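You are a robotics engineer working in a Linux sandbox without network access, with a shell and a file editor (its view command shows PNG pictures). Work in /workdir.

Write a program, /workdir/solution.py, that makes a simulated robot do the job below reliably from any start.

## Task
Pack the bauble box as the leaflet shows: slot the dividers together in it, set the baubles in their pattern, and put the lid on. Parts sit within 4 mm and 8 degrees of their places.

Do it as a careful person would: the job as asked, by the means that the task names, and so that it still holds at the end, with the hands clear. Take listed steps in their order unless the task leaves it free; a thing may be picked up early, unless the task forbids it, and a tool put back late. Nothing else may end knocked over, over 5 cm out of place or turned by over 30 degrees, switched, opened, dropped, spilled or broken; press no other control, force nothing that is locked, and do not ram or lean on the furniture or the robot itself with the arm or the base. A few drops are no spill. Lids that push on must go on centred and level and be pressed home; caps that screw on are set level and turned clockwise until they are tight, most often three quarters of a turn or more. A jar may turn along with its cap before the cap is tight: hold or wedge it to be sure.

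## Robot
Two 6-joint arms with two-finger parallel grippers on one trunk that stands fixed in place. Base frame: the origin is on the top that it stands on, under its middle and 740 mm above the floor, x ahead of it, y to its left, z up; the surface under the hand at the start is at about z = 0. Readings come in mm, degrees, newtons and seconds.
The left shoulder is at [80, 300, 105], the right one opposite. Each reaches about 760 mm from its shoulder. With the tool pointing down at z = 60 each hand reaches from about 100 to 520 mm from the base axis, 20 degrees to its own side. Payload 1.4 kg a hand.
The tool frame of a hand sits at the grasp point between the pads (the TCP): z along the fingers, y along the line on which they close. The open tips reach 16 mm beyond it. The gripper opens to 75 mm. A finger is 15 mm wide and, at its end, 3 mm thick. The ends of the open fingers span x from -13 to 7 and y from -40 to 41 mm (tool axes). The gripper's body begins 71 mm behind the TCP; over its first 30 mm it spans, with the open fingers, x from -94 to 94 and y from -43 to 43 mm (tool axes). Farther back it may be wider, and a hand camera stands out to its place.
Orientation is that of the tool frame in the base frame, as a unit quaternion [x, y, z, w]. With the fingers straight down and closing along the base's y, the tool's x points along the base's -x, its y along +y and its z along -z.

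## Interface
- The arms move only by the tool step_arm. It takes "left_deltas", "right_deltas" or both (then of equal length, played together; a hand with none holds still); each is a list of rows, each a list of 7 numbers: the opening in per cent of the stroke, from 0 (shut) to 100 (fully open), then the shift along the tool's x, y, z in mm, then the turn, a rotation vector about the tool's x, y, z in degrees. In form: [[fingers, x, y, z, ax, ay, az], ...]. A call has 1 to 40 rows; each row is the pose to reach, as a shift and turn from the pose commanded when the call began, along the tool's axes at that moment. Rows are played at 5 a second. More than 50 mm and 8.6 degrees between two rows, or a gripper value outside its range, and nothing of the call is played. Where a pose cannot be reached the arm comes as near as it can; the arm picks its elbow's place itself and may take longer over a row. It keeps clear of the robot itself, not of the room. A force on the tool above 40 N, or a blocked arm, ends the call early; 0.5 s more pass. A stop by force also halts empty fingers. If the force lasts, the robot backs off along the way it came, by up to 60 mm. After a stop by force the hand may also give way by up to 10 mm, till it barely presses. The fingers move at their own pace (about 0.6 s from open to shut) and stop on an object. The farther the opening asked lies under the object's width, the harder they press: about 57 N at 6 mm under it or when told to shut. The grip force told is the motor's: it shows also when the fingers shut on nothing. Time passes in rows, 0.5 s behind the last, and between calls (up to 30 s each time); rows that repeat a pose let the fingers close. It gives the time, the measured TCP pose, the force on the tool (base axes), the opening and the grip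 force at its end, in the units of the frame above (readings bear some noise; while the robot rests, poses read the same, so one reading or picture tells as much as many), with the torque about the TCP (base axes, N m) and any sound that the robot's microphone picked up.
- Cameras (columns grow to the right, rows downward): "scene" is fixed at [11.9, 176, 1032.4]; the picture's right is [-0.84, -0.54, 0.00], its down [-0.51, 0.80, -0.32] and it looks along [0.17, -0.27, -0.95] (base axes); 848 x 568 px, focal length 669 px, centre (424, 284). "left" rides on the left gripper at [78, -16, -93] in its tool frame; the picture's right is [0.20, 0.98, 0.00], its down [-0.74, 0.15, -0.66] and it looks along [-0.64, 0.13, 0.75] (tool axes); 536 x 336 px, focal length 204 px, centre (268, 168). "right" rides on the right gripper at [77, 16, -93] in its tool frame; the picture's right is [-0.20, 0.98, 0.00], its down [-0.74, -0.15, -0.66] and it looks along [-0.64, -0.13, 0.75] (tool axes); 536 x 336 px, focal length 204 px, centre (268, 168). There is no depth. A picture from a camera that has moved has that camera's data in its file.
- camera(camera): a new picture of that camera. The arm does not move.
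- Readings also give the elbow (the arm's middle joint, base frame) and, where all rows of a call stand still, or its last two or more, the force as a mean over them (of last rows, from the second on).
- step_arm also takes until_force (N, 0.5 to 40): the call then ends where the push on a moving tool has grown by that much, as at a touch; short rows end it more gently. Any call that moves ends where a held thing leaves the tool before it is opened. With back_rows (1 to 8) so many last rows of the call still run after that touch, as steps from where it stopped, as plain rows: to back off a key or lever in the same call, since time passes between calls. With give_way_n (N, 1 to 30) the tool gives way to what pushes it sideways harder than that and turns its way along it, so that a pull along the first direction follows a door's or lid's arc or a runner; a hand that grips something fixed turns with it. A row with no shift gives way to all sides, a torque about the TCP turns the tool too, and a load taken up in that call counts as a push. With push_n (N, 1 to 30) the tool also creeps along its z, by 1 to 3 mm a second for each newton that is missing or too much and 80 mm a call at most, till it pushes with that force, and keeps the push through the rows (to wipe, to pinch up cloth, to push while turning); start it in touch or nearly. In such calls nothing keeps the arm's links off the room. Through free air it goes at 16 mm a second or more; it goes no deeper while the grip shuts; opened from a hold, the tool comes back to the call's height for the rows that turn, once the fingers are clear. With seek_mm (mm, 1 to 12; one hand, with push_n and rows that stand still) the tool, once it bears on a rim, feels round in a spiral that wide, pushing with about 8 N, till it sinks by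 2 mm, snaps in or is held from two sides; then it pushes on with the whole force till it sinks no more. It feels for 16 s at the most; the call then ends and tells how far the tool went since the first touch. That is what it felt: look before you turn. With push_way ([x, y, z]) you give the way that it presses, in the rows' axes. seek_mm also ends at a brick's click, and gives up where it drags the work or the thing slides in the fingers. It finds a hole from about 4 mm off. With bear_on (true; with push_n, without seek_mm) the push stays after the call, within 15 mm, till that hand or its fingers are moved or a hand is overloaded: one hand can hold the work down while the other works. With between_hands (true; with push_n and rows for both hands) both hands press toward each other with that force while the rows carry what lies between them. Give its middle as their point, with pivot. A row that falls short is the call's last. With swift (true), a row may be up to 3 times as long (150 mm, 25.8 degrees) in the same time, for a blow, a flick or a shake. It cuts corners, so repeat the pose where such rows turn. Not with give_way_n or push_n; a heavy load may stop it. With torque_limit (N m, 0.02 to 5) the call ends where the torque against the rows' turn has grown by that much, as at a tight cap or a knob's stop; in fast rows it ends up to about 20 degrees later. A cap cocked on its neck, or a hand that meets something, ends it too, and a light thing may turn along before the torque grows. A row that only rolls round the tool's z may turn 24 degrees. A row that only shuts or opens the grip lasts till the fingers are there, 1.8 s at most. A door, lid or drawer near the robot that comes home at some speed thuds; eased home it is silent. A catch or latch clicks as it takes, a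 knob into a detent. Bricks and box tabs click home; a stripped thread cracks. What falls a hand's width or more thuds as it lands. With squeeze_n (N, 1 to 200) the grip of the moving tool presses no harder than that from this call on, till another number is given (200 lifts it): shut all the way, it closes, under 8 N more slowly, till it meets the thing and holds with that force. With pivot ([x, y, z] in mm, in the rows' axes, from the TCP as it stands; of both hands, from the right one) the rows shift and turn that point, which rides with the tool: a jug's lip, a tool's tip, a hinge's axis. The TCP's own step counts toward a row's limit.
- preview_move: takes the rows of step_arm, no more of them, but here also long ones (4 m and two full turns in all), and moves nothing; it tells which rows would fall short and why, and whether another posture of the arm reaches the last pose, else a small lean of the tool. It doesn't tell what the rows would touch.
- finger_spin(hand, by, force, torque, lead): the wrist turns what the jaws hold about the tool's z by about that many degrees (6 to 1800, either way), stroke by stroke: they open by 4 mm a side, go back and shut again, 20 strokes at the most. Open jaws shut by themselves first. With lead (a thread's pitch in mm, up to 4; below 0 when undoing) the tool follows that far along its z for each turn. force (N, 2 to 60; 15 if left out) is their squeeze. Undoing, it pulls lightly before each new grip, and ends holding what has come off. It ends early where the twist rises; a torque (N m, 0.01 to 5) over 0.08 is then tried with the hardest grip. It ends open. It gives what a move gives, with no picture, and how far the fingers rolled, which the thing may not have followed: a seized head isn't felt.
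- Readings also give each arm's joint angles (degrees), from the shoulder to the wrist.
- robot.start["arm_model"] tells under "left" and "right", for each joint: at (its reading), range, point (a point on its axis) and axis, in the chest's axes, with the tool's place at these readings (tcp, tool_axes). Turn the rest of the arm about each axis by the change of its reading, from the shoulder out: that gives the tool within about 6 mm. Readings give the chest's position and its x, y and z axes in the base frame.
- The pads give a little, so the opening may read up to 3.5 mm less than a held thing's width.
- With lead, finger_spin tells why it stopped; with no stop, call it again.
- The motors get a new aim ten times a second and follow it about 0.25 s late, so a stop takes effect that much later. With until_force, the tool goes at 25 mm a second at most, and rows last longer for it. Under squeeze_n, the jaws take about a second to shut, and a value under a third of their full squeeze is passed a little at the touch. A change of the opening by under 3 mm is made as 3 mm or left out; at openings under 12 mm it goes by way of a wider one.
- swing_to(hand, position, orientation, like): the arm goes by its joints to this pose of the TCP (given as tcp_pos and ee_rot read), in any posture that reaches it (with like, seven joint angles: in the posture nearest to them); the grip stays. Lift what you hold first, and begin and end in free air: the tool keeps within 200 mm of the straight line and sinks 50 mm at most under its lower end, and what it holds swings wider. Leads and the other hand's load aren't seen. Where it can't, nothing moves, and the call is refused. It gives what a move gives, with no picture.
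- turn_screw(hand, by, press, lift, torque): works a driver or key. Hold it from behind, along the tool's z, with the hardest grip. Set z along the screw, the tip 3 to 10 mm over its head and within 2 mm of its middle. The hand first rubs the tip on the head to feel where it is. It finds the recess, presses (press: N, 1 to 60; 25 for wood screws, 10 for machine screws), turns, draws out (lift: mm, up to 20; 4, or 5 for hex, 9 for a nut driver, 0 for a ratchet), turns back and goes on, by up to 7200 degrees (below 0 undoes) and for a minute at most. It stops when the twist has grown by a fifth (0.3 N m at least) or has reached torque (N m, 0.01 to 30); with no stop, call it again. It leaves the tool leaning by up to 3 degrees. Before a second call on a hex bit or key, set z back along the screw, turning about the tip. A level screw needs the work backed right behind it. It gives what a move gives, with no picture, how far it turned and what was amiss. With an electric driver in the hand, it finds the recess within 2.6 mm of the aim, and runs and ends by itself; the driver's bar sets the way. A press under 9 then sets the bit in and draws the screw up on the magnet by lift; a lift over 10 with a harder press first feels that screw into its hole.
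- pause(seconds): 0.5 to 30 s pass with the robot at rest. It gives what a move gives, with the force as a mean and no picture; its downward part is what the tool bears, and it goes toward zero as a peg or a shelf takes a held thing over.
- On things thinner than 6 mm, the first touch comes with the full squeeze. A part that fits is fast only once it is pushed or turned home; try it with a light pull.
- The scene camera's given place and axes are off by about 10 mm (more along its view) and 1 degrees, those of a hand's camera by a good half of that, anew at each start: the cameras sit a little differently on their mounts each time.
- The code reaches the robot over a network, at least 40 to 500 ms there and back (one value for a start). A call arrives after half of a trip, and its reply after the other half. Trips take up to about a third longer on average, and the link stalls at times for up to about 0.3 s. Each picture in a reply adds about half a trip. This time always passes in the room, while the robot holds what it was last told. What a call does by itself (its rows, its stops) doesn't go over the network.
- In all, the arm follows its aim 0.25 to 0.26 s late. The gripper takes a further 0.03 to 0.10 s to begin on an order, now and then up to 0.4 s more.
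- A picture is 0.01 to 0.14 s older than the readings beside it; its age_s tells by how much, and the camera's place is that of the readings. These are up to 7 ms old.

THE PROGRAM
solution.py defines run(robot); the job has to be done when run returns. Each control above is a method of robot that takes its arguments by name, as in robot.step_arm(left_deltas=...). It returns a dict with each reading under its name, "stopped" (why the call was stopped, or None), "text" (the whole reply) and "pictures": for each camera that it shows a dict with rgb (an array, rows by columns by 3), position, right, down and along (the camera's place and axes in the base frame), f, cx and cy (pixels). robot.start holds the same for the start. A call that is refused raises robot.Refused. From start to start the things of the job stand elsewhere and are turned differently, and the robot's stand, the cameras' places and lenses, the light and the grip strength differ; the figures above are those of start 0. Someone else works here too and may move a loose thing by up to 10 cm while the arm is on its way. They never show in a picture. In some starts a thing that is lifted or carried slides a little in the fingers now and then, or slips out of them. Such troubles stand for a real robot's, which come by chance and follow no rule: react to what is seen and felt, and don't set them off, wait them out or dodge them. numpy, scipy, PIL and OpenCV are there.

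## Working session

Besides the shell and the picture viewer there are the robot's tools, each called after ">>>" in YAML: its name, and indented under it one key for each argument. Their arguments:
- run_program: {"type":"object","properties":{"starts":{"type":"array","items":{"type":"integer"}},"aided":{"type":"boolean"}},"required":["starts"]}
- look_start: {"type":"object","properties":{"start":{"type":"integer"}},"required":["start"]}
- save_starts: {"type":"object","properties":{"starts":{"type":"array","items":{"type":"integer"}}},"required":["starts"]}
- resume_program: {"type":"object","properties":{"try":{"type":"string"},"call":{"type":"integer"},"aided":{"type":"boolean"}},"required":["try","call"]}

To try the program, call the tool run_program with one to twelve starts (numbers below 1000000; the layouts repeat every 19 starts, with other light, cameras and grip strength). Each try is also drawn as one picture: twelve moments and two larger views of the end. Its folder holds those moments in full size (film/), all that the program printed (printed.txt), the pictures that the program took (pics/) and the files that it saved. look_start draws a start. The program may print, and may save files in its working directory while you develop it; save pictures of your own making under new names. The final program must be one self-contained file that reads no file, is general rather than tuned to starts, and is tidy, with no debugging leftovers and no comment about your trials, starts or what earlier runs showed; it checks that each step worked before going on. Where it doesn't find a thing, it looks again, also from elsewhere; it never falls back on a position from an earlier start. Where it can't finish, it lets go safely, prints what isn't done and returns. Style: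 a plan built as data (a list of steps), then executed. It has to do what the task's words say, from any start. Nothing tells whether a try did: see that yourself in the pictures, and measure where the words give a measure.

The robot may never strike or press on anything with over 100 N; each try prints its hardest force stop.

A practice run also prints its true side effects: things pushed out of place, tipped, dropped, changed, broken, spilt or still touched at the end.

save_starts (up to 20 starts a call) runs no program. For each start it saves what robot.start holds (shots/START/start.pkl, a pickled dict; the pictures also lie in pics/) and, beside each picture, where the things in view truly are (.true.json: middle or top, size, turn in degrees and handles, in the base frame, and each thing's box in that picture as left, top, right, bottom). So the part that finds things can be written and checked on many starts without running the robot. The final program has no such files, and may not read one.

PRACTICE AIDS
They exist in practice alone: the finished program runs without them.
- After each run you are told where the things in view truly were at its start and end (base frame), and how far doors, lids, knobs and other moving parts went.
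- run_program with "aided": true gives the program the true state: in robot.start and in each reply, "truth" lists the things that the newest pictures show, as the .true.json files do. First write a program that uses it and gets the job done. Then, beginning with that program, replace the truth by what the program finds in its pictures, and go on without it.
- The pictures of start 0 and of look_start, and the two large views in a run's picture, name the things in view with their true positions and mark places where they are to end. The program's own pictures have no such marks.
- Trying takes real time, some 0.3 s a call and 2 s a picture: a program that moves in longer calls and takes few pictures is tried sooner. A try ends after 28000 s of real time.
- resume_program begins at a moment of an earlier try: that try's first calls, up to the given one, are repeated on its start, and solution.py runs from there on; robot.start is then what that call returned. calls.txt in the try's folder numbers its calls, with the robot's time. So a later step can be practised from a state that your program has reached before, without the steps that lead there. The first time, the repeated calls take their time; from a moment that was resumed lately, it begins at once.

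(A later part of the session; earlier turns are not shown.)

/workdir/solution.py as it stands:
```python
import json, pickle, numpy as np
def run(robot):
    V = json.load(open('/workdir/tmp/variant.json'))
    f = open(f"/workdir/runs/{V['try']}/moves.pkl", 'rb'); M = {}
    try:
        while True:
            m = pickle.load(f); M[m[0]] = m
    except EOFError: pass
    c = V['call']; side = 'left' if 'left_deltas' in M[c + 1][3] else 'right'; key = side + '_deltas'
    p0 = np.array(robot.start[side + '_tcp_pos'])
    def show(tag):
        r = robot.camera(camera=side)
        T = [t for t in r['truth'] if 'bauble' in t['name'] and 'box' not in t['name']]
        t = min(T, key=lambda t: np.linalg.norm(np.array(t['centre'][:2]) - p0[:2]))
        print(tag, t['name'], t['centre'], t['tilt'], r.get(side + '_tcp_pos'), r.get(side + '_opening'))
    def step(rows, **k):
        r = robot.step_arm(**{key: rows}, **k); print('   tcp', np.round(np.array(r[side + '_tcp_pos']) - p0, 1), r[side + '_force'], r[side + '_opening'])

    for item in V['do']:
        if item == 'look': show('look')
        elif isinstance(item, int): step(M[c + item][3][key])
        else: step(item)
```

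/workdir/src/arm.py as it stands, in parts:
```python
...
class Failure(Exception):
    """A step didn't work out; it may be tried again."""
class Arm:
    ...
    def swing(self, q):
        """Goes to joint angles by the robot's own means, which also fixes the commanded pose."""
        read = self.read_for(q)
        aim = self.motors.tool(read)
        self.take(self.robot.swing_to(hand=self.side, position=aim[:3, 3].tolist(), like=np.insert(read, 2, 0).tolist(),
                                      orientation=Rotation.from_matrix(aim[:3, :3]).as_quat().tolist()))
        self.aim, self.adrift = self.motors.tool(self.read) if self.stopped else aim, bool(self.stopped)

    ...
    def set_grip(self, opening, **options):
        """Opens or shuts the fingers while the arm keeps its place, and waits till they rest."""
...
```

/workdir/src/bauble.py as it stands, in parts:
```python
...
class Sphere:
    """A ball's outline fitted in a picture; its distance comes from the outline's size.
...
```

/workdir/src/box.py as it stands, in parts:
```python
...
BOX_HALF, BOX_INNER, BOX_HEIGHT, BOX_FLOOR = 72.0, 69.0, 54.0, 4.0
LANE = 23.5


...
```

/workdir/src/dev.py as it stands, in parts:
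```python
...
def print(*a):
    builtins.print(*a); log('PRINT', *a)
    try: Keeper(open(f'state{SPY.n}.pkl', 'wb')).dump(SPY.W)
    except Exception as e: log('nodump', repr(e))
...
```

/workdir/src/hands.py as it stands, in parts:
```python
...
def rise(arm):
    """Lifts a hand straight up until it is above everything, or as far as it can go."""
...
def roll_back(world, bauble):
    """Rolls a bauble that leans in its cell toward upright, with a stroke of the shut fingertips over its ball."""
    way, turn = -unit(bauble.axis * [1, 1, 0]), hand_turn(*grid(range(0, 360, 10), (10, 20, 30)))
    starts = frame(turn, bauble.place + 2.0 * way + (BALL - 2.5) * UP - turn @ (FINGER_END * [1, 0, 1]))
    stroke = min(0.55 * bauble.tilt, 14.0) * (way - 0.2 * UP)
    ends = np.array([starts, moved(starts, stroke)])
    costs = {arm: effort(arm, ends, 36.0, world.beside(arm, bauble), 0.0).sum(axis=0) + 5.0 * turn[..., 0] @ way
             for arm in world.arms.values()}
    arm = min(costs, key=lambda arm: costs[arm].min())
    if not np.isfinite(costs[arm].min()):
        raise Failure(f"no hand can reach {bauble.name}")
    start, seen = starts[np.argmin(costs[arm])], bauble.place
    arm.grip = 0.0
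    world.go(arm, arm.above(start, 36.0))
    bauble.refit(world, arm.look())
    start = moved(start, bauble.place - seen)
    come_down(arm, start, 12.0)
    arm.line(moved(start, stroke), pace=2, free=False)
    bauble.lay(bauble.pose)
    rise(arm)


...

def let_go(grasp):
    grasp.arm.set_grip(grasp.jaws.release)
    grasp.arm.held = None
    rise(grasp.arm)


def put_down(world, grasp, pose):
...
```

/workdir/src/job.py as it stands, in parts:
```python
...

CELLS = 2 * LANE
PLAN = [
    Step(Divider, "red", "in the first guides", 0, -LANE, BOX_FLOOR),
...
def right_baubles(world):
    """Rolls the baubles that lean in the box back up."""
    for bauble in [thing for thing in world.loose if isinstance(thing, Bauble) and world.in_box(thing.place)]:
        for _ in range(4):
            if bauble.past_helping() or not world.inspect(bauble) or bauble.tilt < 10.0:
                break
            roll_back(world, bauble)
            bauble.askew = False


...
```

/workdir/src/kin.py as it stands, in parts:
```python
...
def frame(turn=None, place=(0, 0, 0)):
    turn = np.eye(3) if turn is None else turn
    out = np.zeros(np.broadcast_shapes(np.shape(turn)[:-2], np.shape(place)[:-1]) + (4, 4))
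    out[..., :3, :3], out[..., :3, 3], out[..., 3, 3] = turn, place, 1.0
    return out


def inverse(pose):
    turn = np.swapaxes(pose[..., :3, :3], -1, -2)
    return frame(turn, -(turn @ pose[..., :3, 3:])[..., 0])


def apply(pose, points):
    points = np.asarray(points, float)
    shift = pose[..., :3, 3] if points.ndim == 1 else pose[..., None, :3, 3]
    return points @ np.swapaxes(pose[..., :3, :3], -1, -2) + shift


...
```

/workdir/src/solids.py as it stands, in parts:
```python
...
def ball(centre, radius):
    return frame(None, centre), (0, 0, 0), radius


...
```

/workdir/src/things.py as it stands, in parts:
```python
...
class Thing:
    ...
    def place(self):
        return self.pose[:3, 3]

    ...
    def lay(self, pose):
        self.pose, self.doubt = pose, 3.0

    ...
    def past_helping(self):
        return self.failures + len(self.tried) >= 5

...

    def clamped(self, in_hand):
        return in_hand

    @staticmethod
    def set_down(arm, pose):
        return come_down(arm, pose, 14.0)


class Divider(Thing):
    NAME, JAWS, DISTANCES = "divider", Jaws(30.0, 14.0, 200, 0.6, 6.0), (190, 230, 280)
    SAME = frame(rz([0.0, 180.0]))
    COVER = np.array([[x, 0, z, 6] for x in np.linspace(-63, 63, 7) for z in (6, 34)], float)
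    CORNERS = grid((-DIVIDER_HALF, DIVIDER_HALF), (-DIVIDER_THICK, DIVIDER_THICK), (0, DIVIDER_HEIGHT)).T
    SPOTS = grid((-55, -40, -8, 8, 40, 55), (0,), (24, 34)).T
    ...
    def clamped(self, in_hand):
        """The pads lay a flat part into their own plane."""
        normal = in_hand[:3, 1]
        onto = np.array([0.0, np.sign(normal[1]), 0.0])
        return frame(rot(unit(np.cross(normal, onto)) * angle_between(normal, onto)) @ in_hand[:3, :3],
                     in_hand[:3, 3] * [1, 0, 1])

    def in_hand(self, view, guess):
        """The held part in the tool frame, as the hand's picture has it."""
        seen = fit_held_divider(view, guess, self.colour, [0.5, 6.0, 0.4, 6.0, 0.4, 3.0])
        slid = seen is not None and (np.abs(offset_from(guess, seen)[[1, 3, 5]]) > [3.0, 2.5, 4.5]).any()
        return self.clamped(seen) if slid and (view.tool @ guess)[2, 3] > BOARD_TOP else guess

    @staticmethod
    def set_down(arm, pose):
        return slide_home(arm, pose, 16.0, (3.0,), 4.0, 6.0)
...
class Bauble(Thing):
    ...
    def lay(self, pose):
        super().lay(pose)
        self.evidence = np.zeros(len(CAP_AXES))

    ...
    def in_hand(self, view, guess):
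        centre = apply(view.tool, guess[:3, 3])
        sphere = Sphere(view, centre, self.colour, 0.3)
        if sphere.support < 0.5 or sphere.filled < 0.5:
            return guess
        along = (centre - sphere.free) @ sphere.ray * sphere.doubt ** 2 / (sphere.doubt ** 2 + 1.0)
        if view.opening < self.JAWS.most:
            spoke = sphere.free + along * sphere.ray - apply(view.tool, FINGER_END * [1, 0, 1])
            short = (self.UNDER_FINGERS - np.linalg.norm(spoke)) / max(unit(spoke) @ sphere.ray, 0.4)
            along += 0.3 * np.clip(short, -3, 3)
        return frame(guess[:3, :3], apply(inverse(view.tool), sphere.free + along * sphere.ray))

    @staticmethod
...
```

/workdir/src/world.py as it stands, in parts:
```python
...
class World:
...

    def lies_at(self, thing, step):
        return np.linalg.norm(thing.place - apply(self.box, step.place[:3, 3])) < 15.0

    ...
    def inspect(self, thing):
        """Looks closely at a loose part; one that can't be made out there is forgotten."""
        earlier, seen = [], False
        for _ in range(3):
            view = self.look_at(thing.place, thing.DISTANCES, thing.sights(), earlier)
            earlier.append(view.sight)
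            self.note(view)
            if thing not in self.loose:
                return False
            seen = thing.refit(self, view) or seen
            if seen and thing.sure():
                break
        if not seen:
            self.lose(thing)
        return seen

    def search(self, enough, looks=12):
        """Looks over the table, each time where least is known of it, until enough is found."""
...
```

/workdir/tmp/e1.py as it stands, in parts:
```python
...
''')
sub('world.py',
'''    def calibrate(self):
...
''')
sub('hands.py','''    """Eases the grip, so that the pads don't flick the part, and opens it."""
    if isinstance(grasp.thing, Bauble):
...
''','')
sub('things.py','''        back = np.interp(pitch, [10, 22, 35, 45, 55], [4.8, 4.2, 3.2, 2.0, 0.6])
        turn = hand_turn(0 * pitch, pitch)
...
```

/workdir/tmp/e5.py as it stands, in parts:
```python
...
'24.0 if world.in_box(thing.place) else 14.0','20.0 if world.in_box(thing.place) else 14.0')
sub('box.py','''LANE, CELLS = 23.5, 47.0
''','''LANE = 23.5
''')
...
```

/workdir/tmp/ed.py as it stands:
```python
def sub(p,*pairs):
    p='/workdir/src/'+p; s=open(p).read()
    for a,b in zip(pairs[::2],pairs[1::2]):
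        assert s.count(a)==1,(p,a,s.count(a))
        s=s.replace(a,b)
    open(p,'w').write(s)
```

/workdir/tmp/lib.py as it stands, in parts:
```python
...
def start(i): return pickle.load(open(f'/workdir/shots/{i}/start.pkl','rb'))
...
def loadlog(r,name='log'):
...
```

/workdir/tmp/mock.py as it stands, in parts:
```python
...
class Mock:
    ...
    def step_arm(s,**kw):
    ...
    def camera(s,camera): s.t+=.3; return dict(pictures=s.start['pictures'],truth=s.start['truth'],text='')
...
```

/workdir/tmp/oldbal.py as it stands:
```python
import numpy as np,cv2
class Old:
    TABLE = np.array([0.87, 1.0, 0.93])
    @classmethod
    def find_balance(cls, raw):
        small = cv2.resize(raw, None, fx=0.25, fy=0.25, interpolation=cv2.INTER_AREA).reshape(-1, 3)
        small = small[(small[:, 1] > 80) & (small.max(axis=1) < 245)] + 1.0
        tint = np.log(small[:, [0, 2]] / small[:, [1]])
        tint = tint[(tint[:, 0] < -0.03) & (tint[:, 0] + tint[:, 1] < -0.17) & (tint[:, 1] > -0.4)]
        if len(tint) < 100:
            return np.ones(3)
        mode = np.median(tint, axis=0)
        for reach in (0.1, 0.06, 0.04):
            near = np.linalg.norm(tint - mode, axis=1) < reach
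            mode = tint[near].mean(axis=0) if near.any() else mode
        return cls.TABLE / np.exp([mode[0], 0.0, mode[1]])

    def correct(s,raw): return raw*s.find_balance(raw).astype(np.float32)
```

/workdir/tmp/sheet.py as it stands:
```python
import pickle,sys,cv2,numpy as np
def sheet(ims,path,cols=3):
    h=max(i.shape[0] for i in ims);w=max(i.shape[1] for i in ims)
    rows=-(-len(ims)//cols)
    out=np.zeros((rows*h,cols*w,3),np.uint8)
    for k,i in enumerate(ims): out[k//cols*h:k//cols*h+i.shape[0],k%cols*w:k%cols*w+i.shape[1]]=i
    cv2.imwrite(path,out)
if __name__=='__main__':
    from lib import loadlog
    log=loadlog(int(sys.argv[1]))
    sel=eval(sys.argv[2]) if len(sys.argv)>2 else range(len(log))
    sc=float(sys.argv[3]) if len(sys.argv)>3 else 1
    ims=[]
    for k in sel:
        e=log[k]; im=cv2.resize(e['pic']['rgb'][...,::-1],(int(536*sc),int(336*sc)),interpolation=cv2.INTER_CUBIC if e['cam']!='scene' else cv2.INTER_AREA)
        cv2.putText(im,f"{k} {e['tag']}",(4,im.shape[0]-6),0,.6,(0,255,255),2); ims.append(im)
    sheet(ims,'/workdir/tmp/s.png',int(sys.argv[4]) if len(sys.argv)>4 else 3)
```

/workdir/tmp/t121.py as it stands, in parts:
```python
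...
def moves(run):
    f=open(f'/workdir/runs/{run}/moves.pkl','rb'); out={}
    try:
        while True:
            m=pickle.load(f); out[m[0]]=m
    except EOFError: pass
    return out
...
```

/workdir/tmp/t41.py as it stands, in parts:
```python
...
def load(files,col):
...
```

```bash
cd /workdir && echo '{"try":"035_start1096","call":259,"do":[1,"look",[[24,0,0,0,0,0,0]],"look",2,"look"]}' > tmp/variant.json
```

```text
(no output)
```

>>> resume_program:
  try: "035_start1096"
  call: 259
  aided: true

```text
start 1096: the program ran to its end; ended at 447 s after 6 calls; force stops 0; side effects: none; picture: runs/040_start1096/film.png
truly, at the start (base frame, mm): bauble box middle [341.0, 234.0, 27.0], turned 111.0 degrees; red divider middle [429.0, 470.0, 26.0], turned -87.0 degrees; red divider middle [477.0, 473.0, 26.0], turned -87.0 degrees; green divider middle [421.0, -59.0, 26.0], turned -89.0 degrees; green divider middle [469.0, -58.0, 26.0], turned -89.0 degrees; silver bauble middle [172.0, -94.0, 21.0], turned -64.0 degrees; gold bauble middle [162.0, -29.0, 21.0], turned -62.0 degrees; gold bauble middle [239.0, -61.0, 33.0], turned -89.0 degrees; gold bauble middle [363.0, -123.0, 33.0], turned -89.0 degrees; gold bauble middle [300.0, 4.0, 33.0], turned -89.0 degrees; red bauble middle [301.0, -60.0, 33.0], turned -89.0 degrees; red bauble middle [362.0, 5.0, 33.0], turned -89.0 degrees; red bauble middle [301.0, -124.0, 33.0], turned -89.0 degrees; red bauble middle [363.0, -59.0, 33.0], turned -89.0 degrees; window lid middle [269.0, 558.0, 33.0], turned -75.0 degrees; parts board middle [357.0, 466.0, 8.0], turned -87.0 degrees
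truly, at the end (base frame, mm): bauble box middle [341.0, 235.0, 27.0], turned 112.0 degrees; red divider middle [363.0, 244.0, 24.0], turned 112.0 degrees; red divider middle [320.0, 227.0, 24.0], turned 111.0 degrees; green divider middle [350.0, 215.0, 24.0], turned 22.0 degrees; green divider middle [333.0, 258.0, 24.0], turned 22.0 degrees; silver bauble middle [342.0, 236.0, 25.0], turned -11.0 degrees; gold bauble middle [298.0, 218.0, 25.0], turned 6.0 degrees; gold bauble middle [358.0, 192.0, 25.0], turned -49.0 degrees; gold bauble middle [388.0, 253.0, 26.0], turned -55.0 degrees; gold bauble middle [324.0, 280.0, 25.0], turned -39.0 degrees; red bauble middle [300.0, -60.0, 33.0], turned -89.0 degrees; red bauble middle [362.0, 4.0, 33.0], turned -89.0 degrees; red bauble middle [301.0, -124.0, 33.0], turned -89.0 degrees; red bauble middle [362.0, -59.0, 33.0], turned -89.0 degrees; window lid middle [269.0, 558.0, 33.0], turned -75.0 degrees; parts board middle [358.0, 466.0, 8.0], turned -87.0 degrees
   tcp [ 0.  -0.6  0.2] [0.7, 0.0, 0.2] 17.7
look gold bauble [388.0, 253.0, 26.0] 15 None None
   tcp [ 0.  -0.6  0.2] [-0.4, 0.6, -0.4] 17.7
look gold bauble [388.0, 253.0, 26.0] 15 None None
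   tcp [-1.1 -0.5 23.5] [0.8, 0.0, -1.9] 17.7
look gold bauble [388.0, 253.0, 26.0] 15 None None
```

```bash
cd /workdir && cat > src/rel.py <<'EOF'
import json, pickle, numpy as np
from scipy.spatial.transform import Rotation
def run(robot):
    V = json.load(open('/workdir/tmp/variant.json'))
    f = open(f"/workdir/runs/{V['try']}/moves.pkl", 'rb'); M = {}
    try:
        while True:
            m = pickle.load(f); M[m[0]] = m
    except EOFError: pass
    c = V['call']; side = 'left' if 'left_deltas' in M[c + 1][3] else 'right'; key = side + '_deltas'
    p0 = np.array(robot.start[side + '_tcp_pos']); up = Rotation.from_quat(robot.start[side + '_ee_rot']).as_matrix()[2]
    def show(tag):
        r = robot.camera(camera=side)
        T = [t for t in r['truth'] if 'bauble' in t['name'] and 'box' not in t['name']]
        t = min(T, key=lambda t: np.linalg.norm(np.array(t['centre'][:2]) - p0[:2]))
        print(tag, t['name'], t['centre'], t['tilt'])
    def step(rows, **k):
        r = robot.step_arm(**{key: rows}, **k); print('   tcp', np.round(np.array(r[side + '_tcp_pos']) - p0, 1), r[side + '_force'], r[side + '_opening'], r[side + '_grasp_force'])
    for item in V['do']:
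        if item == 'look': show('look')
        elif item == 'ease': step([[0] + M[c + 1][3][key][0][1:]])
        elif isinstance(item, int): step(M[c + item][3][key])
        elif isinstance(item, float): step([[0, *(item * up), 0, 0, 0]])
        elif isinstance(item, dict): step(item.pop('rows'), **item)
        else: step(item)
EOF
cp src/rel.py solution.py; echo '{"try":"035_start1096","call":259,"do":["ease","look",5.0,"look",[[24,0,0,0,0,0,0]],"look",2,"look"]}' > tmp/variant.json
```

```text
(no output)
```

>>> resume_program:
  try: "035_start1096"
  call: 259
  aided: true

```text
start 1096: the program ran to its end; ended at 448 s after 8 calls; force stops 0; side effects: none; picture: runs/041_start1096/film.png
truly, at the start (base frame, mm): bauble box middle [341.0, 234.0, 27.0], turned 111.0 degrees; red divider middle [429.0, 470.0, 26.0], turned -87.0 degrees; red divider middle [477.0, 473.0, 26.0], turned -87.0 degrees; green divider middle [421.0, -59.0, 26.0], turned -89.0 degrees; green divider middle [469.0, -58.0, 26.0], turned -89.0 degrees; silver bauble middle [172.0, -94.0, 21.0], turned -64.0 degrees; gold bauble middle [162.0, -29.0, 21.0], turned -62.0 degrees; gold bauble middle [239.0, -61.0, 33.0], turned -89.0 degrees; gold bauble middle [363.0, -123.0, 33.0], turned -89.0 degrees; gold bauble middle [300.0, 4.0, 33.0], turned -89.0 degrees; red bauble middle [301.0, -60.0, 33.0], turned -89.0 degrees; red bauble middle [362.0, 5.0, 33.0], turned -89.0 degrees; red bauble middle [301.0, -124.0, 33.0], turned -89.0 degrees; red bauble middle [363.0, -59.0, 33.0], turned -89.0 degrees; window lid middle [269.0, 558.0, 33.0], turned -75.0 degrees; parts board middle [357.0, 466.0, 8.0], turned -87.0 degrees
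truly, at the end (base frame, mm): bauble box middle [341.0, 235.0, 27.0], turned 112.0 degrees; red divider middle [363.0, 244.0, 24.0], turned 112.0 degrees; red divider middle [320.0, 227.0, 24.0], turned 111.0 degrees; green divider middle [350.0, 215.0, 24.0], turned 22.0 degrees; green divider middle [333.0, 258.0, 24.0], turned 22.0 degrees; silver bauble middle [342.0, 236.0, 25.0], turned -11.0 degrees; gold bauble middle [298.0, 218.0, 25.0], turned 6.0 degrees; gold bauble middle [358.0, 192.0, 25.0], turned -49.0 degrees; gold bauble middle [389.0, 253.0, 26.0], turned -55.0 degrees; gold bauble middle [324.0, 280.0, 25.0], turned -39.0 degrees; red bauble middle [300.0, -60.0, 33.0], turned -89.0 degrees; red bauble middle [362.0, 4.0, 33.0], turned -89.0 degrees; red bauble middle [301.0, -124.0, 33.0], turned -89.0 degrees; red bauble middle [362.0, -59.0, 33.0], turned -89.0 degrees; window lid middle [269.0, 558.0, 33.0], turned -75.0 degrees; box leaflet middle [615.0, 220.0, 133.0], turned -90.0 degrees
   tcp [-0.3 -0.4  0. ] [0.3, 0.0, 0.2] 7.6 13.4
look gold bauble [384.0, 252.0, 25.0] 4
   tcp [-1.1 -0.5  0.2] [0.5, 0.8, -2.0] 7.6 13.3
look gold bauble [383.0, 252.0, 25.0] 4
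   tcp [-0.6 -0.6  1. ] [1.3, 0.1, -2.4] 17.7 0.1
look gold bauble [389.0, 253.0, 26.0] 18
   tcp [-1.6 -0.3 29. ] [0.5, 0.2, -2.4] 17.7 0.2
look gold bauble [389.0, 253.0, 26.0] 18
```

```bash
cd /workdir/tmp && cat > t122.py <<'EOF'
import pickle,numpy as np
rows=pickle.load(open('rows.pkl','rb'))
for lo,hi in ((8,13),(13,18),(18,23),(23,28),(28,60)):
    s=[r for r in rows if lo<=r['rel']<hi]
    print(lo,hi,len(s),'tilt',np.bincount([r['t'] for r in s],minlength=8),'bad',sum(r['ft']>3 for r in s),'z',np.round(np.mean([1+r['dn'][2]-r['e'][2] for r in s]),1))
EOF
python3 t122.py; python3 - <<'EOF'
import sys; sys.path.insert(0,'/workdir/tmp')
from lib import *
L=loadlog(3596); print([t for t in L[58]['truth'] if 'gold' in t['name']][:2])
EOF
```

```text
8 13 22 tilt [ 3 16  2  0  1  0  0  0] bad 0 z 0.7
13 18 173 tilt [64 96  7  1  1  2  2  0] bad 2 z 0.8
18 23 88 tilt [30 47  7  0  3  1  0  0] bad 2 z 0.6
23 28 28 tilt [ 3 17  3  2  2  1  0  0] bad 3 z 0.2
28 60 5 tilt [0 3 1 1 0 0 0 0] bad 1 z 0.4
[{'name': 'gold bauble', 'centre': [298.0, 218.0, 25.0], 'size': [36.0, 36.0, 42.0], 'yaw': 6.0, 'tilt': 0, 'foot_top_z': [4.0, 46.0]}, {'name': 'gold bauble', 'centre': [358.0, 192.0, 25.0], 'size': [36.0, 36.0, 42.0], 'yaw': -49.0, 'tilt': 0, 'foot_top_z': [4.0, 46.0]}]
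```

```bash
cd /workdir/tmp && cat > t123.py <<'EOF'
import re,glob,numpy as np,pickle
rows=pickle.load(open('rows.pkl','rb'))
for r in rows:
    if r['t']<2: continue
    L=open(f"/workdir/runs/{r['run']}/dev.txt").read().split('\n')
    k=[i for i,l in enumerate(L) if f"#{r['call']} " in l and ' down ' in l][0]
    j=max(i for i in range(k) if ' pick None' in L[i])
    ref=[L[i] for i in range(j) if ' refit ' in L[i]][-1]; dn=[L[i] for i in range(j) if ' down ' in L[i]][-1]; h=L[j-1]
    g=lambda l:re.search(r'tilt (\d+/\d+)',l).group(1) if 'tilt' in l else '?'
    held=[L[i] for i in range(k) if ' held ' in L[i]][-1]
    print(r['run'][:3],r['run'][9:].ljust(4),r['col'].ljust(6),'rel',r['rel'],'at',re.search(r'\[(.*?)\]',ref).group(1).ljust(22),'e',(re.search(r'est-true \[(.*?)\]',ref) or [0,'?'])[1],'rest',g(ref),'raw',re.search(r'raw (\d+)',ref).group(1),'dn',re.search(r'\[(.*?)\]',dn).group(1),'grip',g(h),'over',g(held),'ih',r['ih'],'BAD' if r['ft']>3 else '')
EOF
python3 t123.py
```

```text
027 38   gold   rel 20 at  359.3 -393.4   29.8   e -0.7 -0.4 -0.2 rest 0/0 raw 1 dn -0.  -0.2 -0.2 grip 0/1 over 1/2 ih [7.0, -0.1, 35.0] BAD
027 39   gold   rel 15 at  134.6 -190.7   17.6   e -0.4 -0.7 -0.4 rest 0/0 raw 1 dn -0.3 -0.4  0.2 grip 0/0 over 6/6 ih [5.6, 0.1, 35.3] 
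027 39   red    rel 26 at  296.6 -165.6   29.7   e  1.6 -1.6 -0.3 rest 0/0 raw 1 dn  1.4 -1.8  1.5 grip 0/4 over 0/4 ih [13.5, 0.3, 34.3] BAD
027 41   gold   rel 25 at  310.9 -108.1   29.8   e -0.1 -2.1 -0.2 rest 0/0 raw 2 dn -1.5 -0.5 -0.6 grip 0/1 over 1/2 ih [7.8, 0.2, 34.9] 
027 43   silver rel 20 at  229.9 -154.2   30.    e -1.1  0.8  0.  rest 0/2 raw 4 dn -0.   0.4 -0.2 grip 0/2 over 0/2 ih [7.4, -0.1, 35.0] 
027 44   gold   rel 20 at 294.1  43.3  29.9      e  1.1 -0.7 -0.1 rest 0/0 raw 2 dn  0.8 -0.6 -0.5 grip 0/2 over 0/2 ih [9.7, 0.1, 34.9] 
027 45   silver rel 15 at 231.5 -54.5  29.9      e -4.5 -1.5 -0.1 rest 0/4 raw 4 dn  0.  -0.4  0.5 grip 0/10 over 0/5 ih [0.1, 1.7, 32.5] 
027 45   red    rel 21 at  359.1 -118.5   29.6   e -0.9  0.5 -0.4 rest 0/0 raw 1 dn  0.4  0.1 -0.  grip 0/3 over 0/2 ih [12.2, -0.2, 35.1] BAD
027 45   red    rel 15 at 232.4 -57.6  29.9      e -4.6 -1.6 -0.1 rest 0/0 raw 1 dn 0.6 0.3 0.8 grip 0/6 over 0/6 ih [-0.3, 1.3, 33.8] 
027 45   red    rel 15 at 296.  -53.4  29.7      e -5.  -0.4 -0.3 rest 0/0 raw 1 dn  0.5 -0.6  0.8 grip 0/5 over 0/5 ih [1.9, 1.5, 33.9] 
027 46   gold   rel 31 at  354.4 -185.    29.5   e  0.4 -1.  -0.5 rest 0/0 raw 2 dn  0.3  0.4 -0.2 grip 0/4 over 1/2 ih [13.0, -0.1, 34.1] 
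027 46   red    rel 25 at  356.7 -122.1   29.6   e  2.7 -2.1 -0.4 rest 0/0 raw 2 dn -0.3  0.2  0.2 grip 0/4 over 0/4 ih [11.8, 0.1, 35.3] 
027 46   red    rel 31 at  294.4 -186.3   29.7   e  2.4 -2.3 -0.3 rest 0/0 raw 1 dn -0.2  0.3 -0.3 grip 0/3 over 1/3 ih [16.0, 0.3, 33.7] BAD
027 47   red    rel 25 at  360.9 -111.6   29.6   e  0.9  0.4 -0.4 rest 0/0 raw 1 dn -0.4 -0.4  0.6 grip 0/2 over 0/2 ih [10.3, 0.6, 34.8] BAD
027 48   red    rel 20 at 179.1 -54.5  30.       e -0.9  1.5 -0.  rest 0/1 raw 2 dn  0.1 -0.6  0.7 grip 0/2 over 0/2 ih [8.9, 0.7, 35.1] 
027 49   red    rel 20 at  229.  -153.    29.8   e  1.   1.  -0.2 rest 0/4 raw 4 dn -0.   0.1  0.2 grip 0/3 over 1/4 ih [8.1, -0.6, 35.9] 
027 49   red    rel 20 at  292.2 -221.6   29.8   e  1.2  0.4 -0.2 rest 0/3 raw 4 dn -0.5 -0.  -0.1 grip 0/5 over 1/5 ih [7.4, -0.3, 35.6] 
029 50   gold   rel 15 at 230.8 -55.   30.1      e  1.8 -1.   0.1 rest 0/4 raw 4 dn -0.4 -0.2 -0.6 grip 0/3 over 0/3 ih [6.1, 0.1, 35.5] 
029 51   gold   rel 20 at 238.1 -62.5  30.1      e -1.9 -1.5  0.1 rest 0/0 raw 5 dn  0.4 -0.3  2.5 grip 0/3 over 0/4 ih [8.2, 0.5, 36.8] 
029 51   gold   rel 26 at  363.1 -125.7   30.    e -0.9 -2.7  0.  rest 0/0 raw 0 dn  1.2 -2.1  3.6 grip 0/5 over 0/5 ih [13.8, 0.8, 35.5] 
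029 55   gold   rel 19 at 228.5 -54.8  30.2      e -1.5 -1.   0.2 rest 5/6 raw 5 dn -0.2 -0.3  0.9 grip 5/6 over 0/2 ih [6.3, 0.3, 35.7] 
029 55   red    rel 15 at 229.4 -56.4  30.2      e -0.6 -0.4  0.2 rest 0/0 raw 0 dn -0.5 -0.2 -0.6 grip 0/1 over 1/2 ih [5.6, -0.0, 35.5] 
029 61   gold   rel 10 at 301.7   6.2  30.3      e  1.7 -0.8  0.3 rest 0/0 raw 3 dn  0.4  0.1 -0.5 grip 0/1 over 0/2 ih [5.9, 0.4, 36.1] 
029 63   gold   rel 15 at 231.2 -22.3  29.4      e  0.2 -1.3 -0.6 rest 0/0 raw 1 dn -0.1  0.5  1.2 grip 0/2 over 0/2 ih [4.8, 0.2, 35.8] 
029 63   red    rel 15 at 356.1  42.2  29.6      e  2.1 -1.8 -0.4 rest 0/0 raw 1 dn -0.2 -0.4 -0.6 grip 0/2 over 1/2 ih [6.7, 0.6, 35.6] 
029 64   silver rel 15 at  166.3 -234.    18.2   e  0.3 -2.   0.2 rest 0/0 raw 1 dn -0.5  0.3 -0.6 grip 0/1 over 4/4 ih [4.5, -0.2, 35.1] 
035 1011 gold   rel 10 at 167.9  72.   17.9      e  0.9  1.  -0.1 rest 0/0 raw 1 dn -0.5 -0.2 -0.3 grip 0/1 over 1/2 ih [3.7, 0.1, 35.3] 
035 1018 gold   rel 15 at  355.2 -284.8   30.2   e  1.2 -0.8  0.2 rest 0/0 raw 0 dn -0.8 -0.4 -0.4 grip 0/2 over 0/2 ih [5.4, 0.2, 35.4] 
035 1022 red    rel 26 at 248.4 -46.4  29.6      e  2.5  0.6 -1.6 rest 20/18 raw 20 dn -0.2  0.5 -0.6 grip 20/17 over 0/3 ih [7.8, 0.2, 36.0] 
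035 1026 red    rel 15 at  361.9 -329.5   29.8   e  0.9 -0.5 -0.2 rest 0/0 raw 2 dn  0.3 -0.2  0.5 grip 0/1 over 1/2 ih [7.7, -0.2, 35.4] 
035 1031 silver rel 20 at  228.4 -156.    30.1   e -0.6  0.   0.1 rest 0/3 raw 4 dn -0.1 -0.7 -1.2 grip 0/4 over 0/4 ih [5.8, -0.3, 34.8] 
035 1031 gold   rel 20 at  292.2 -155.5   29.7   e  0.2  0.5 -0.3 rest 0/0 raw 1 dn -0.5 -0.4 -1.4 grip 0/1 over 1/2 ih [5.1, -0.2, 35.1] 
035 1031 gold   rel 12 at  230.8 -220.5   29.9   e  0.8 -0.5 -0.1 rest 0/0 raw 3 dn -0.5 -0.2 -0.2 grip 0/3 over 0/4 ih [5.1, -0.2, 35.3] 
035 1031 red    rel 26 at  292.5 -284.    30.    e 0.5 0.  0.  rest 0/0 raw 1 dn -0.8  0.9  0.3 grip 0/1 over 1/2 ih [8.6, 0.0, 34.7] 
035 1037 gold   rel 15 at  354.7 -284.7   30.2   e  0.7 -0.7  0.2 rest 0/0 raw 1 dn -0.   0.5 -0.7 grip 0/1 over 0/2 ih [6.3, 0.0, 35.3] 
035 1082 gold   rel 15 at   98.  -102.9   17.7   e  1.  -0.9 -0.3 rest 0/0 raw 0 dn -0.1 -0.9 -0.5 grip 0/1 over 0/2 ih [7.2, 0.4, 35.4] 
035 1096 gold   rel 26 at  363.1 -124.8   29.9   e  0.1 -1.8 -0.1 rest 0/0 raw 2 dn  0.4 -0.8  0.9 grip 0/3 over 0/3 ih [12.4, 0.3, 34.8] BAD
```

```bash
cd /workdir/tmp && cat > t124.py <<'EOF'
import re,glob,numpy as np,pickle
rows=pickle.load(open('rows.pkl','rb')); D=[]
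for r in rows:
    L=open(f"/workdir/runs/{r['run']}/dev.txt").read().split('\n')
    k=[i for i,l in enumerate(L) if f"#{r['call']} " in l and ' down ' in l][0]
    j=max(i for i in range(k) if ' pick None' in L[i])
    ref=[L[i] for i in range(j) if ' refit ' in L[i]][-1]
    if not re.search(r'tilt 0/0',ref): continue
    p=np.radians(r['rel']); back=np.interp(r['rel'],[30,45,55],[4.7,2.8,1.0]); h=np.interp(r['rel'],[15,25],[17.2,16.7])
    ih=np.array(r['ih'])-[5.7,0,16]
    b=-(ih[0]*np.cos(p)-ih[2]*np.sin(p)); hh=ih[0]*np.sin(p)+ih[2]*np.cos(p)
    D.append((back-b,ih[1],hh-h,r['t'],r['ft']>3,r['rel']))
D=np.array(D)
for lo,hi in ((-9,-3),(-3,-2),(-2,-1),(-1,0),(0,1),(1,2),(2,3),(3,4),(4,9)):
    s=D[(D[:,0]>=lo)&(D[:,0]<hi)]
    if len(s): print(lo,hi,len(s),np.bincount(s[:,3].astype(int),minlength=7),'bad',int(s[:,4].sum()),'dh %.1f'%s[:,2].mean(),'rel %.0f'%s[:,5].mean())
EOF
python3 t124.py
```

```text
-9 -3 3 [0 1 0 0 0 1 1] bad 0 dh -0.8 rel 18
-3 -2 3 [0 2 1 0 0 0 0] bad 0 dh 0.7 rel 20
-2 -1 55 [16 36  2  0  1  0  0] bad 0 dh 1.4 rel 17
-1 0 121 [42 72  5  0  1  0  1] bad 1 dh 1.6 rel 16
0 1 77 [29 44  3  0  1  0  0] bad 3 dh 2.0 rel 17
1 2 22 [ 5 12  5  0  0  0  0] bad 0 dh 2.4 rel 20
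2 3 6 [2 2 0 1 1 0 0] bad 1 dh 3.3 rel 23
3 4 5 [1 1 1 0 1 1 0] bad 2 dh 3.5 rel 25
4 9 3 [1 1 0 1 0 0 0] bad 1 dh 3.9 rel 26
```

```bash
cd /workdir && echo '{"try":"035_start1096","call":259,"do":["ease",{"rows":[[0,0,0,0,0,-3.0,0]],"pivot":[12.4,0.3,34.8]},"look",[[24,0,0,0,0,0,0]],"look",2,"look"]}' > tmp/variant.json
```

```text
(no output)
```

>>> resume_program:
  try: "035_start1096"
  call: 259
  aided: true

```text
start 1096: the program ran to its end; ended at 448 s after 7 calls; force stops 0; side effects: none; picture: runs/042_start1096/film.png
truly, at the start (base frame, mm): bauble box middle [341.0, 234.0, 27.0], turned 111.0 degrees; red divider middle [429.0, 470.0, 26.0], turned -87.0 degrees; red divider middle [477.0, 473.0, 26.0], turned -87.0 degrees; green divider middle [421.0, -59.0, 26.0], turned -89.0 degrees; green divider middle [469.0, -58.0, 26.0], turned -89.0 degrees; silver bauble middle [172.0, -94.0, 21.0], turned -64.0 degrees; gold bauble middle [162.0, -29.0, 21.0], turned -62.0 degrees; gold bauble middle [239.0, -61.0, 33.0], turned -89.0 degrees; gold bauble middle [363.0, -123.0, 33.0], turned -89.0 degrees; gold bauble middle [300.0, 4.0, 33.0], turned -89.0 degrees; red bauble middle [301.0, -60.0, 33.0], turned -89.0 degrees; red bauble middle [362.0, 5.0, 33.0], turned -89.0 degrees; red bauble middle [301.0, -124.0, 33.0], turned -89.0 degrees; red bauble middle [363.0, -59.0, 33.0], turned -89.0 degrees; window lid middle [269.0, 558.0, 33.0], turned -75.0 degrees; parts board middle [357.0, 466.0, 8.0], turned -87.0 degrees
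truly, at the end (base frame, mm): bauble box middle [341.0, 235.0, 27.0], turned 112.0 degrees; red divider middle [363.0, 244.0, 24.0], turned 112.0 degrees; red divider middle [320.0, 227.0, 24.0], turned 111.0 degrees; green divider middle [350.0, 215.0, 24.0], turned 22.0 degrees; green divider middle [333.0, 258.0, 24.0], turned 22.0 degrees; silver bauble middle [342.0, 236.0, 25.0], turned -11.0 degrees; gold bauble middle [298.0, 218.0, 25.0], turned 6.0 degrees; gold bauble middle [358.0, 192.0, 25.0], turned -49.0 degrees; gold bauble middle [383.0, 252.0, 25.0], turned -54.0 degrees; gold bauble middle [324.0, 280.0, 25.0], turned -39.0 degrees; red bauble middle [300.0, -60.0, 33.0], turned -89.0 degrees; red bauble middle [362.0, 4.0, 33.0], turned -89.0 degrees; red bauble middle [301.0, -124.0, 33.0], turned -89.0 degrees; red bauble middle [362.0, -59.0, 33.0], turned -89.0 degrees; window lid middle [269.0, 558.0, 33.0], turned -75.0 degrees; parts board middle [358.0, 466.0, 8.0], turned -87.0 degrees
   tcp [-0.3 -0.4  0. ] [0.3, 0.0, 0.2] 7.6 13.4
   tcp [-1.5 -0.3 -0.2] [0.7, 0.7, 0.1] 7.6 13.7
look gold bauble [384.0, 252.0, 25.0] 2
   tcp [-2.3 -0.4 -0.9] [3.8, -0.3, 1.1] 17.7 0.1
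look gold bauble [384.0, 252.0, 25.0] 1
   tcp [-5.3  0.2 24.2] [-0.5, 0.2, -2.5] 17.7 0.0
look gold bauble [383.0, 252.0, 25.0] 0
```

```bash
cd /workdir/tmp && python3 - <<'EOF'
from ed import sub
sub('things.py','''    def in_hand(self, view, guess):
        centre = apply(view.tool, guess[:3, 3])
        sphere = Sphere(view, centre, self.colour, 0.3)
        if sphere.support < 0.5 or sphere.filled < 0.5:
            return guess
        along = (centre - sphere.free) @ sphere.ray * sphere.doubt ** 2 / (sphere.doubt ** 2 + 1.0)
        if view.opening < self.JAWS.most:
''','''    def clamped(self, in_hand):
        """The fingers' corners tip it away from themselves a little."""
        return frame(ry(1.0) @ in_hand[:3, :3], in_hand[:3, 3])

    def in_hand(self, view, guess):
        """The held bauble in the tool frame; where it hangs by its cap, some of a shift comes from a swing."""
        centre, by_cap = apply(view.tool, guess[:3, 3]), view.opening < self.JAWS.most
        sphere = Sphere(view, centre, self.colour, 0.3)
        if sphere.support < 0.5 or sphere.filled < 0.5:
            return guess
        along = (centre - sphere.free) @ sphere.ray * sphere.doubt ** 2 / (sphere.doubt ** 2 + 1.0)
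        if by_cap:
''','''        return frame(guess[:3, :3], apply(inverse(view.tool), sphere.free + along * sphere.ray))
''','''        seen = apply(inverse(view.tool), sphere.free + along * sphere.ray)
        return frame(ry(0.6 * by_cap * np.cross(seen - guess[:3, 3], guess[:3, 2])[1]) @ guess[:3, :3], seen)
''')
sub('hands.py','''def let_go(grasp):
    grasp.arm.set_grip(grasp.jaws.release)
    grasp.arm.held = None
''','''def let_go(grasp):
    """Opens the fingers, and lets the part come to rest before they rise past it."""
    grasp.arm.set_grip(grasp.jaws.release)
    grasp.arm.held = None
    grasp.arm.robot.pause(seconds=1.0)
''','''    """Rolls a bauble that leans in its cell toward upright, with a stroke of the shut fingertips over its ball."""
''','''    """Rolls a bauble that leans in its cell upright, with a stroke of the shut fingertips; false if out of reach."""
''','''        raise Failure(f"no hand can reach {bauble.name}")
''','''        return False
''','''    bauble.lay(bauble.pose)
    rise(arm)
''','''    bauble.lay(frame(None, world.cell(bauble.place)))
    bauble.askew = False
    rise(arm)
    return True
''')
sub('job.py','''            if bauble.past_helping() or not world.inspect(bauble) or bauble.tilt < 10.0:
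                break
            roll_back(world, bauble)
            bauble.askew = False
''','''            if bauble.past_helping() or not (world.inspect(bauble) and bauble.tilt > 10.0 and roll_back(world, bauble)):
                break
''')
sub('world.py','''    def lies_at(self, thing, step):''','''    def cell(self, place):
        """Where a bauble belongs in the cell of the box that is nearest to a place."""
        steps = np.round(apply(inverse(self.box), place)[:2] / CELLS)
        return apply(self.box, np.r_[CELLS * steps, IN_BOX])

    def lies_at(self, thing, step):''')
sub('job.py','CELLS = 2 * LANE\n','')
sub('box.py','LANE = 23.5\n','LANE, CELLS = 23.5, 47.0\n')
EOF
cd /workdir
awk '$1>780' runs/035_start68/dev.txt | cut -c1-170 | grep -n "" | sed -n '1,75p'
```

```text
1: 783.3 #482 p131     box [263.6  44.5  -0.8] yaw 74.6 tilt 0.1 lanes 1.5 ([262.0, 36.0, 27.0], 75.0)
2: 787.3 #484 p132     held open 22.8 [ 0.5  1.4 37.9] | est-true [1.9 1.5 1. ] tilt 0/0 dyaw -0.5 
3: 787.3 #484 p132     box not seen
4: 790.9 #486 p133     box not seen
5: 795.5 #490 p135     box not seen
6: 802.5 #496 p138     held open 22.8 [ 0.6  1.4 37.9] | est-true [1.4 1.2 1.1] tilt 0/1 dyaw 0.2 
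7: 802.5 #496 p138     box not seen
8: 806.2 #498 p139     box not seen
9: 810.5 #502 p141     box [263.7  45.5  -0.8] yaw 74.6 tilt 0.1 lanes 1.5 ([262.0, 36.0, 27.0], 75.0)
10: 814.5 #504 p142     held open 22.8 [ 0.5  1.4 37.9] | est-true [1.4 1.4 1.1] tilt 0/0 dyaw -0.3 
11: 816.0 #506 p143     held open 22.8 [ 0.5  1.5 37.9] | est-true [1.5 1.  0.7] tilt 0/0 dyaw -0.5 
12: 816.0 #506 p143     box not seen
13: 819.8 #508 p144     box not seen
14: 824.2 #512 p146     box [264.   46.2  -0.8] yaw 74.6 tilt 0.1 lanes 1.5 ([262.0, 36.0, 27.0], 75.0)
15: 824.2 #512 p146   over True [ 25.2  -0.8 107.8  73.   70.   92.6]
16: 824.2 #512 p146 STEP pink lid on the box EXC
17: 824.2 #512 p146 PRINT pink lid on the box: the box doesn't keep still under the hand
18: 825.3 #513 p146   recover None
19: 829.0 #515 p147     held open 22.8 [ 0.4  1.3 37.9] | est-true [1.2 1.4 1. ] tilt 0/0 dyaw 0.4 
20: 830.4 #517 p148     held open 22.8 [ 0.5  1.4 37.9] | est-true [1.4 1.  0.6] tilt 0/0 dyaw 0.3 
21: 830.4 #517 p148     box not seen
22: 834.0 #519 p149     box not seen
23: 838.1 #523 p151     box [263.6  45.7  -0.9] yaw 74.6 tilt 0.1 lanes 1.5 ([262.0, 36.0, 27.0], 75.0)
24: 842.2 #525 p152     held open 22.8 [ 0.4  1.4 37.9] | est-true [1.7 1.5 0.7] tilt 0/0 dyaw 0.4 
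25: 842.2 #525 p152     box not seen
26: 846.4 #527 p153     box not seen
27: 851.1 #531 p155     box [263.6  45.6  -0.8] yaw 74.5 tilt 0.1 lanes 1.5 ([262.0, 36.0, 27.0], 75.0)
28: 855.1 #533 p156     held open 22.8 [ 0.4  1.4 38. ] | est-true [1.3 1.  1.3] tilt 0/0 dyaw -0.4 
29: 856.5 #535 p157     held open 22.8 [ 0.4  1.4 38. ] | est-true [1.6 1.1 1. ] tilt 0/0 dyaw -0.4 
30: 856.5 #535 p157     box not seen
31: 860.3 #537 p158     box not seen
32: 864.6 #541 p160     box [263.7  45.4  -0.9] yaw 74.6 tilt 0.1 lanes 1.5 ([262.0, 36.0, 27.0], 75.0)
33: 864.6 #541 p160   over True [ 25.3  -0.8 107.8  72.8  70.   92.6]
34: 864.6 #541 p160 STEP pink lid on the box EXC
35: 864.6 #541 p160 PRINT pink lid on the box: the box doesn't keep still under the hand
36: 865.8 #542 p160   recover None
37: 869.4 #544 p161     held open 22.8 [ 0.3  1.3 38. ] | est-true [1.3 1.3 0.5] tilt 0/0 dyaw -0.4 
38: 869.4 #544 p161     box not seen
39: 873.4 #546 p162     box not seen
40: 878.0 #550 p164     box [263.6  45.5  -0.5] yaw 74.6 tilt 0.1 lanes 1.5 ([262.0, 36.0, 27.0], 75.0)
41: 882.0 #552 p165     held open 22.8 [ 0.3  1.4 38. ] | est-true [2.2 1.7 0.8] tilt 0/0 dyaw -0.4 
42: 882.0 #552 p165     box not seen
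43: 885.9 #554 p166     box not seen
44: 890.6 #558 p168     box [263.7  45.6  -0.9] yaw 74.6 tilt 0.1 lanes 1.5 ([262.0, 36.0, 27.0], 75.0)
45: 894.6 #560 p169     held open 22.8 [ 0.3  1.3 38. ] | est-true [1.8 0.9 0.5] tilt 0/0 dyaw -0.6 
46: 894.6 #560 p169     box not seen
47: 898.5 #562 p170     box not seen
48: 903.4 #566 p172     box [263.7  44.9  -0.7] yaw 74.7 tilt 0.1 lanes 1.5 ([262.0, 36.0, 27.0], 75.0)
49: 907.4 #568 p173     held open 22.8 [ 0.2  1.4 38. ] | est-true [1.8 1.2 1. ] tilt 0/0 dyaw -0.7 
50: 907.4 #568 p173     box not seen
51: 911.2 #570 p174     box not seen
52: 915.8 #574 p176     box [264.2  45.8  -0.5] yaw 74.6 tilt 0.1 lanes 1.5 ([262.0, 36.0, 27.0], 75.0)
53: 919.7 #576 p177     held open 22.8 [ 0.2  1.4 38. ] | est-true [1.3 1.1 0.8] tilt 0/0 dyaw -0.4 
54: 919.7 #576 p177   over True [49.8 17.  82.  78.1 91.5 24.8]
55: 919.7 #576 p177 STEP pink lid on the box EXC
56: 919.7 #576 p177 PRINT pink lid on the box: the box doesn't keep still under the hand
57: 923.9 #579 p178     held open 22.8 [ 0.3  1.3 38.1] | est-true [ 0.2  1.1 -0.4] tilt 1/0 dyaw 0.1 
58: 928.3 #581 p178      down [-0.3 -0.  -0.2]
59: 931.3 #583 p178   put_down None
60: 933.5 #584 p178   recover None
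61: 936.8 #586 p179   sits True 1 ev 2.4 SLOT| est-true [0. 1. 0.] tilt 0/0
62: 938.6 #588 p180   sits True 1 ev 2.6 SLOT| est-true [0.2 0.4 0. ] tilt 0/0
63: 940.5 #590 p181   sits True 1 ev 2.4 SLOT| est-true [-0.4  0.2  0. ] tilt 0/0
64: 942.6 #592 p182   sits True 2 ev 2.7 SLOT| est-true [0.8 0.6 0. ] tilt 0/0
65: 944.4 #594 p183   sits True 6 ev 2.3 SLOT| est-true [1.4 1.8 0. ] tilt 0/0
66: 946.9 #596 p184   sits True 1 ev 3.8 SLOT| est-true [ 0.8 -0.4  0. ] tilt 0/0
67: 949.0 #598 p185   sits True 2 ev 3.4 SLOT| est-true [1.4 0.8 0. ] tilt 0/0
68: 952.1 #600 p186   sits True 0 ev 3.9 SLOT| est-true [1.2 0.4 0. ] tilt 0/0
69: 954.1 #602 p187   sits True 2 ev 3.5 SLOT| est-true [0.6 0.2 0. ] tilt 0/0
70: 957.4 #604 p188     refit True [287.2 362.6  16.1] | est-true [-1.7 -2.1  0.1] tilt 1/0 dyaw -0.5 
71: 957.4 #604 p188   inspect the pink lid True [287.2 362.6  16.1] | est-true [-1.7 -2.1  0.1] tilt 1/0 dyaw -0.5
72: 961.3 #606 p189     refit True [289.1 365.   15.7] | est-true [ 0.3  0.2 -0.3] tilt 1/0 dyaw -0.6 
73: 965.7 #608 p189      down [-0.3  0.2  0.3]
74: 967.9 #611 p190     held open 22.8 [ 1.4  1.6 38.5] | est-true [ 1.6  1.2 -0.5] tilt 1/0 dyaw -0.5 
75: 970.9 #612 p190   pick None left the pink lid cost 2 rel 5 open 22.8 [-16.2  -2.4 103.3  75.4  89.4  -2.6]
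```

```bash
cd /workdir && awk '$1>745 && $1<784' runs/035_start68/dev.txt | cut -c1-170; cd tmp; python3 sheet.py 3568 "[126,127,128,129,130,131,132,133,134]" 1.0 3
```

```text
 745.6 #457 p121   sits True 1 ev 3.8 SLOT| est-true [ 0.8 -0.4  0. ] tilt 0/0
 747.7 #459 p122   sits True 3 ev 3.3 SLOT| est-true [1.4 0.8 0. ] tilt 0/0
 749.7 #461 p123   sits True 0 ev 3.5 SLOT| est-true [1.2 0.4 0. ] tilt 0/0
 752.0 #463 p124   sits True 2 ev 3.7 SLOT| est-true [0.6 0.2 0. ] tilt 0/0
 758.7 #466 p125     refit True [288.8 363.3  16.1] | est-true [-1.1 -1.5  0.1] tilt 1/0 dyaw -0.3 
 758.7 #466 p125   inspect the pink lid True [288.8 363.3  16.1] | est-true [-1.1 -1.5  0.1] tilt 1/0 dyaw -0.3
 762.6 #468 p126     refit True [290.1 365.3  15.8] | est-true [ 0.3  0.6 -0.2] tilt 1/0 dyaw -0.6 
 767.1 #470 p126      down [-0.5  0.2 -0.7]
 769.3 #473 p127     held open 22.8 [ 0.6  1.4 38. ] | est-true [ 0.9  0.8 -0.6] tilt 1/0 dyaw -0.4 
 772.3 #474 p127   pick None left the pink lid cost 2 rel 5 open 22.8 [-15.9  -1.9 103.   75.5  89.8  -2.3]
 775.2 #476 p128     held open 22.8 [ 0.6  1.5 37.9] | est-true [1.9 1.4 1.3] tilt 1/0 dyaw -0.1 
 775.2 #476 p128     box not seen
 779.0 #478 p129     box not seen
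 783.3 #482 p131     box [263.6  44.5  -0.8] yaw 74.6 tilt 0.1 lanes 1.5 ([262.0, 36.0, 27.0], 75.0)
```

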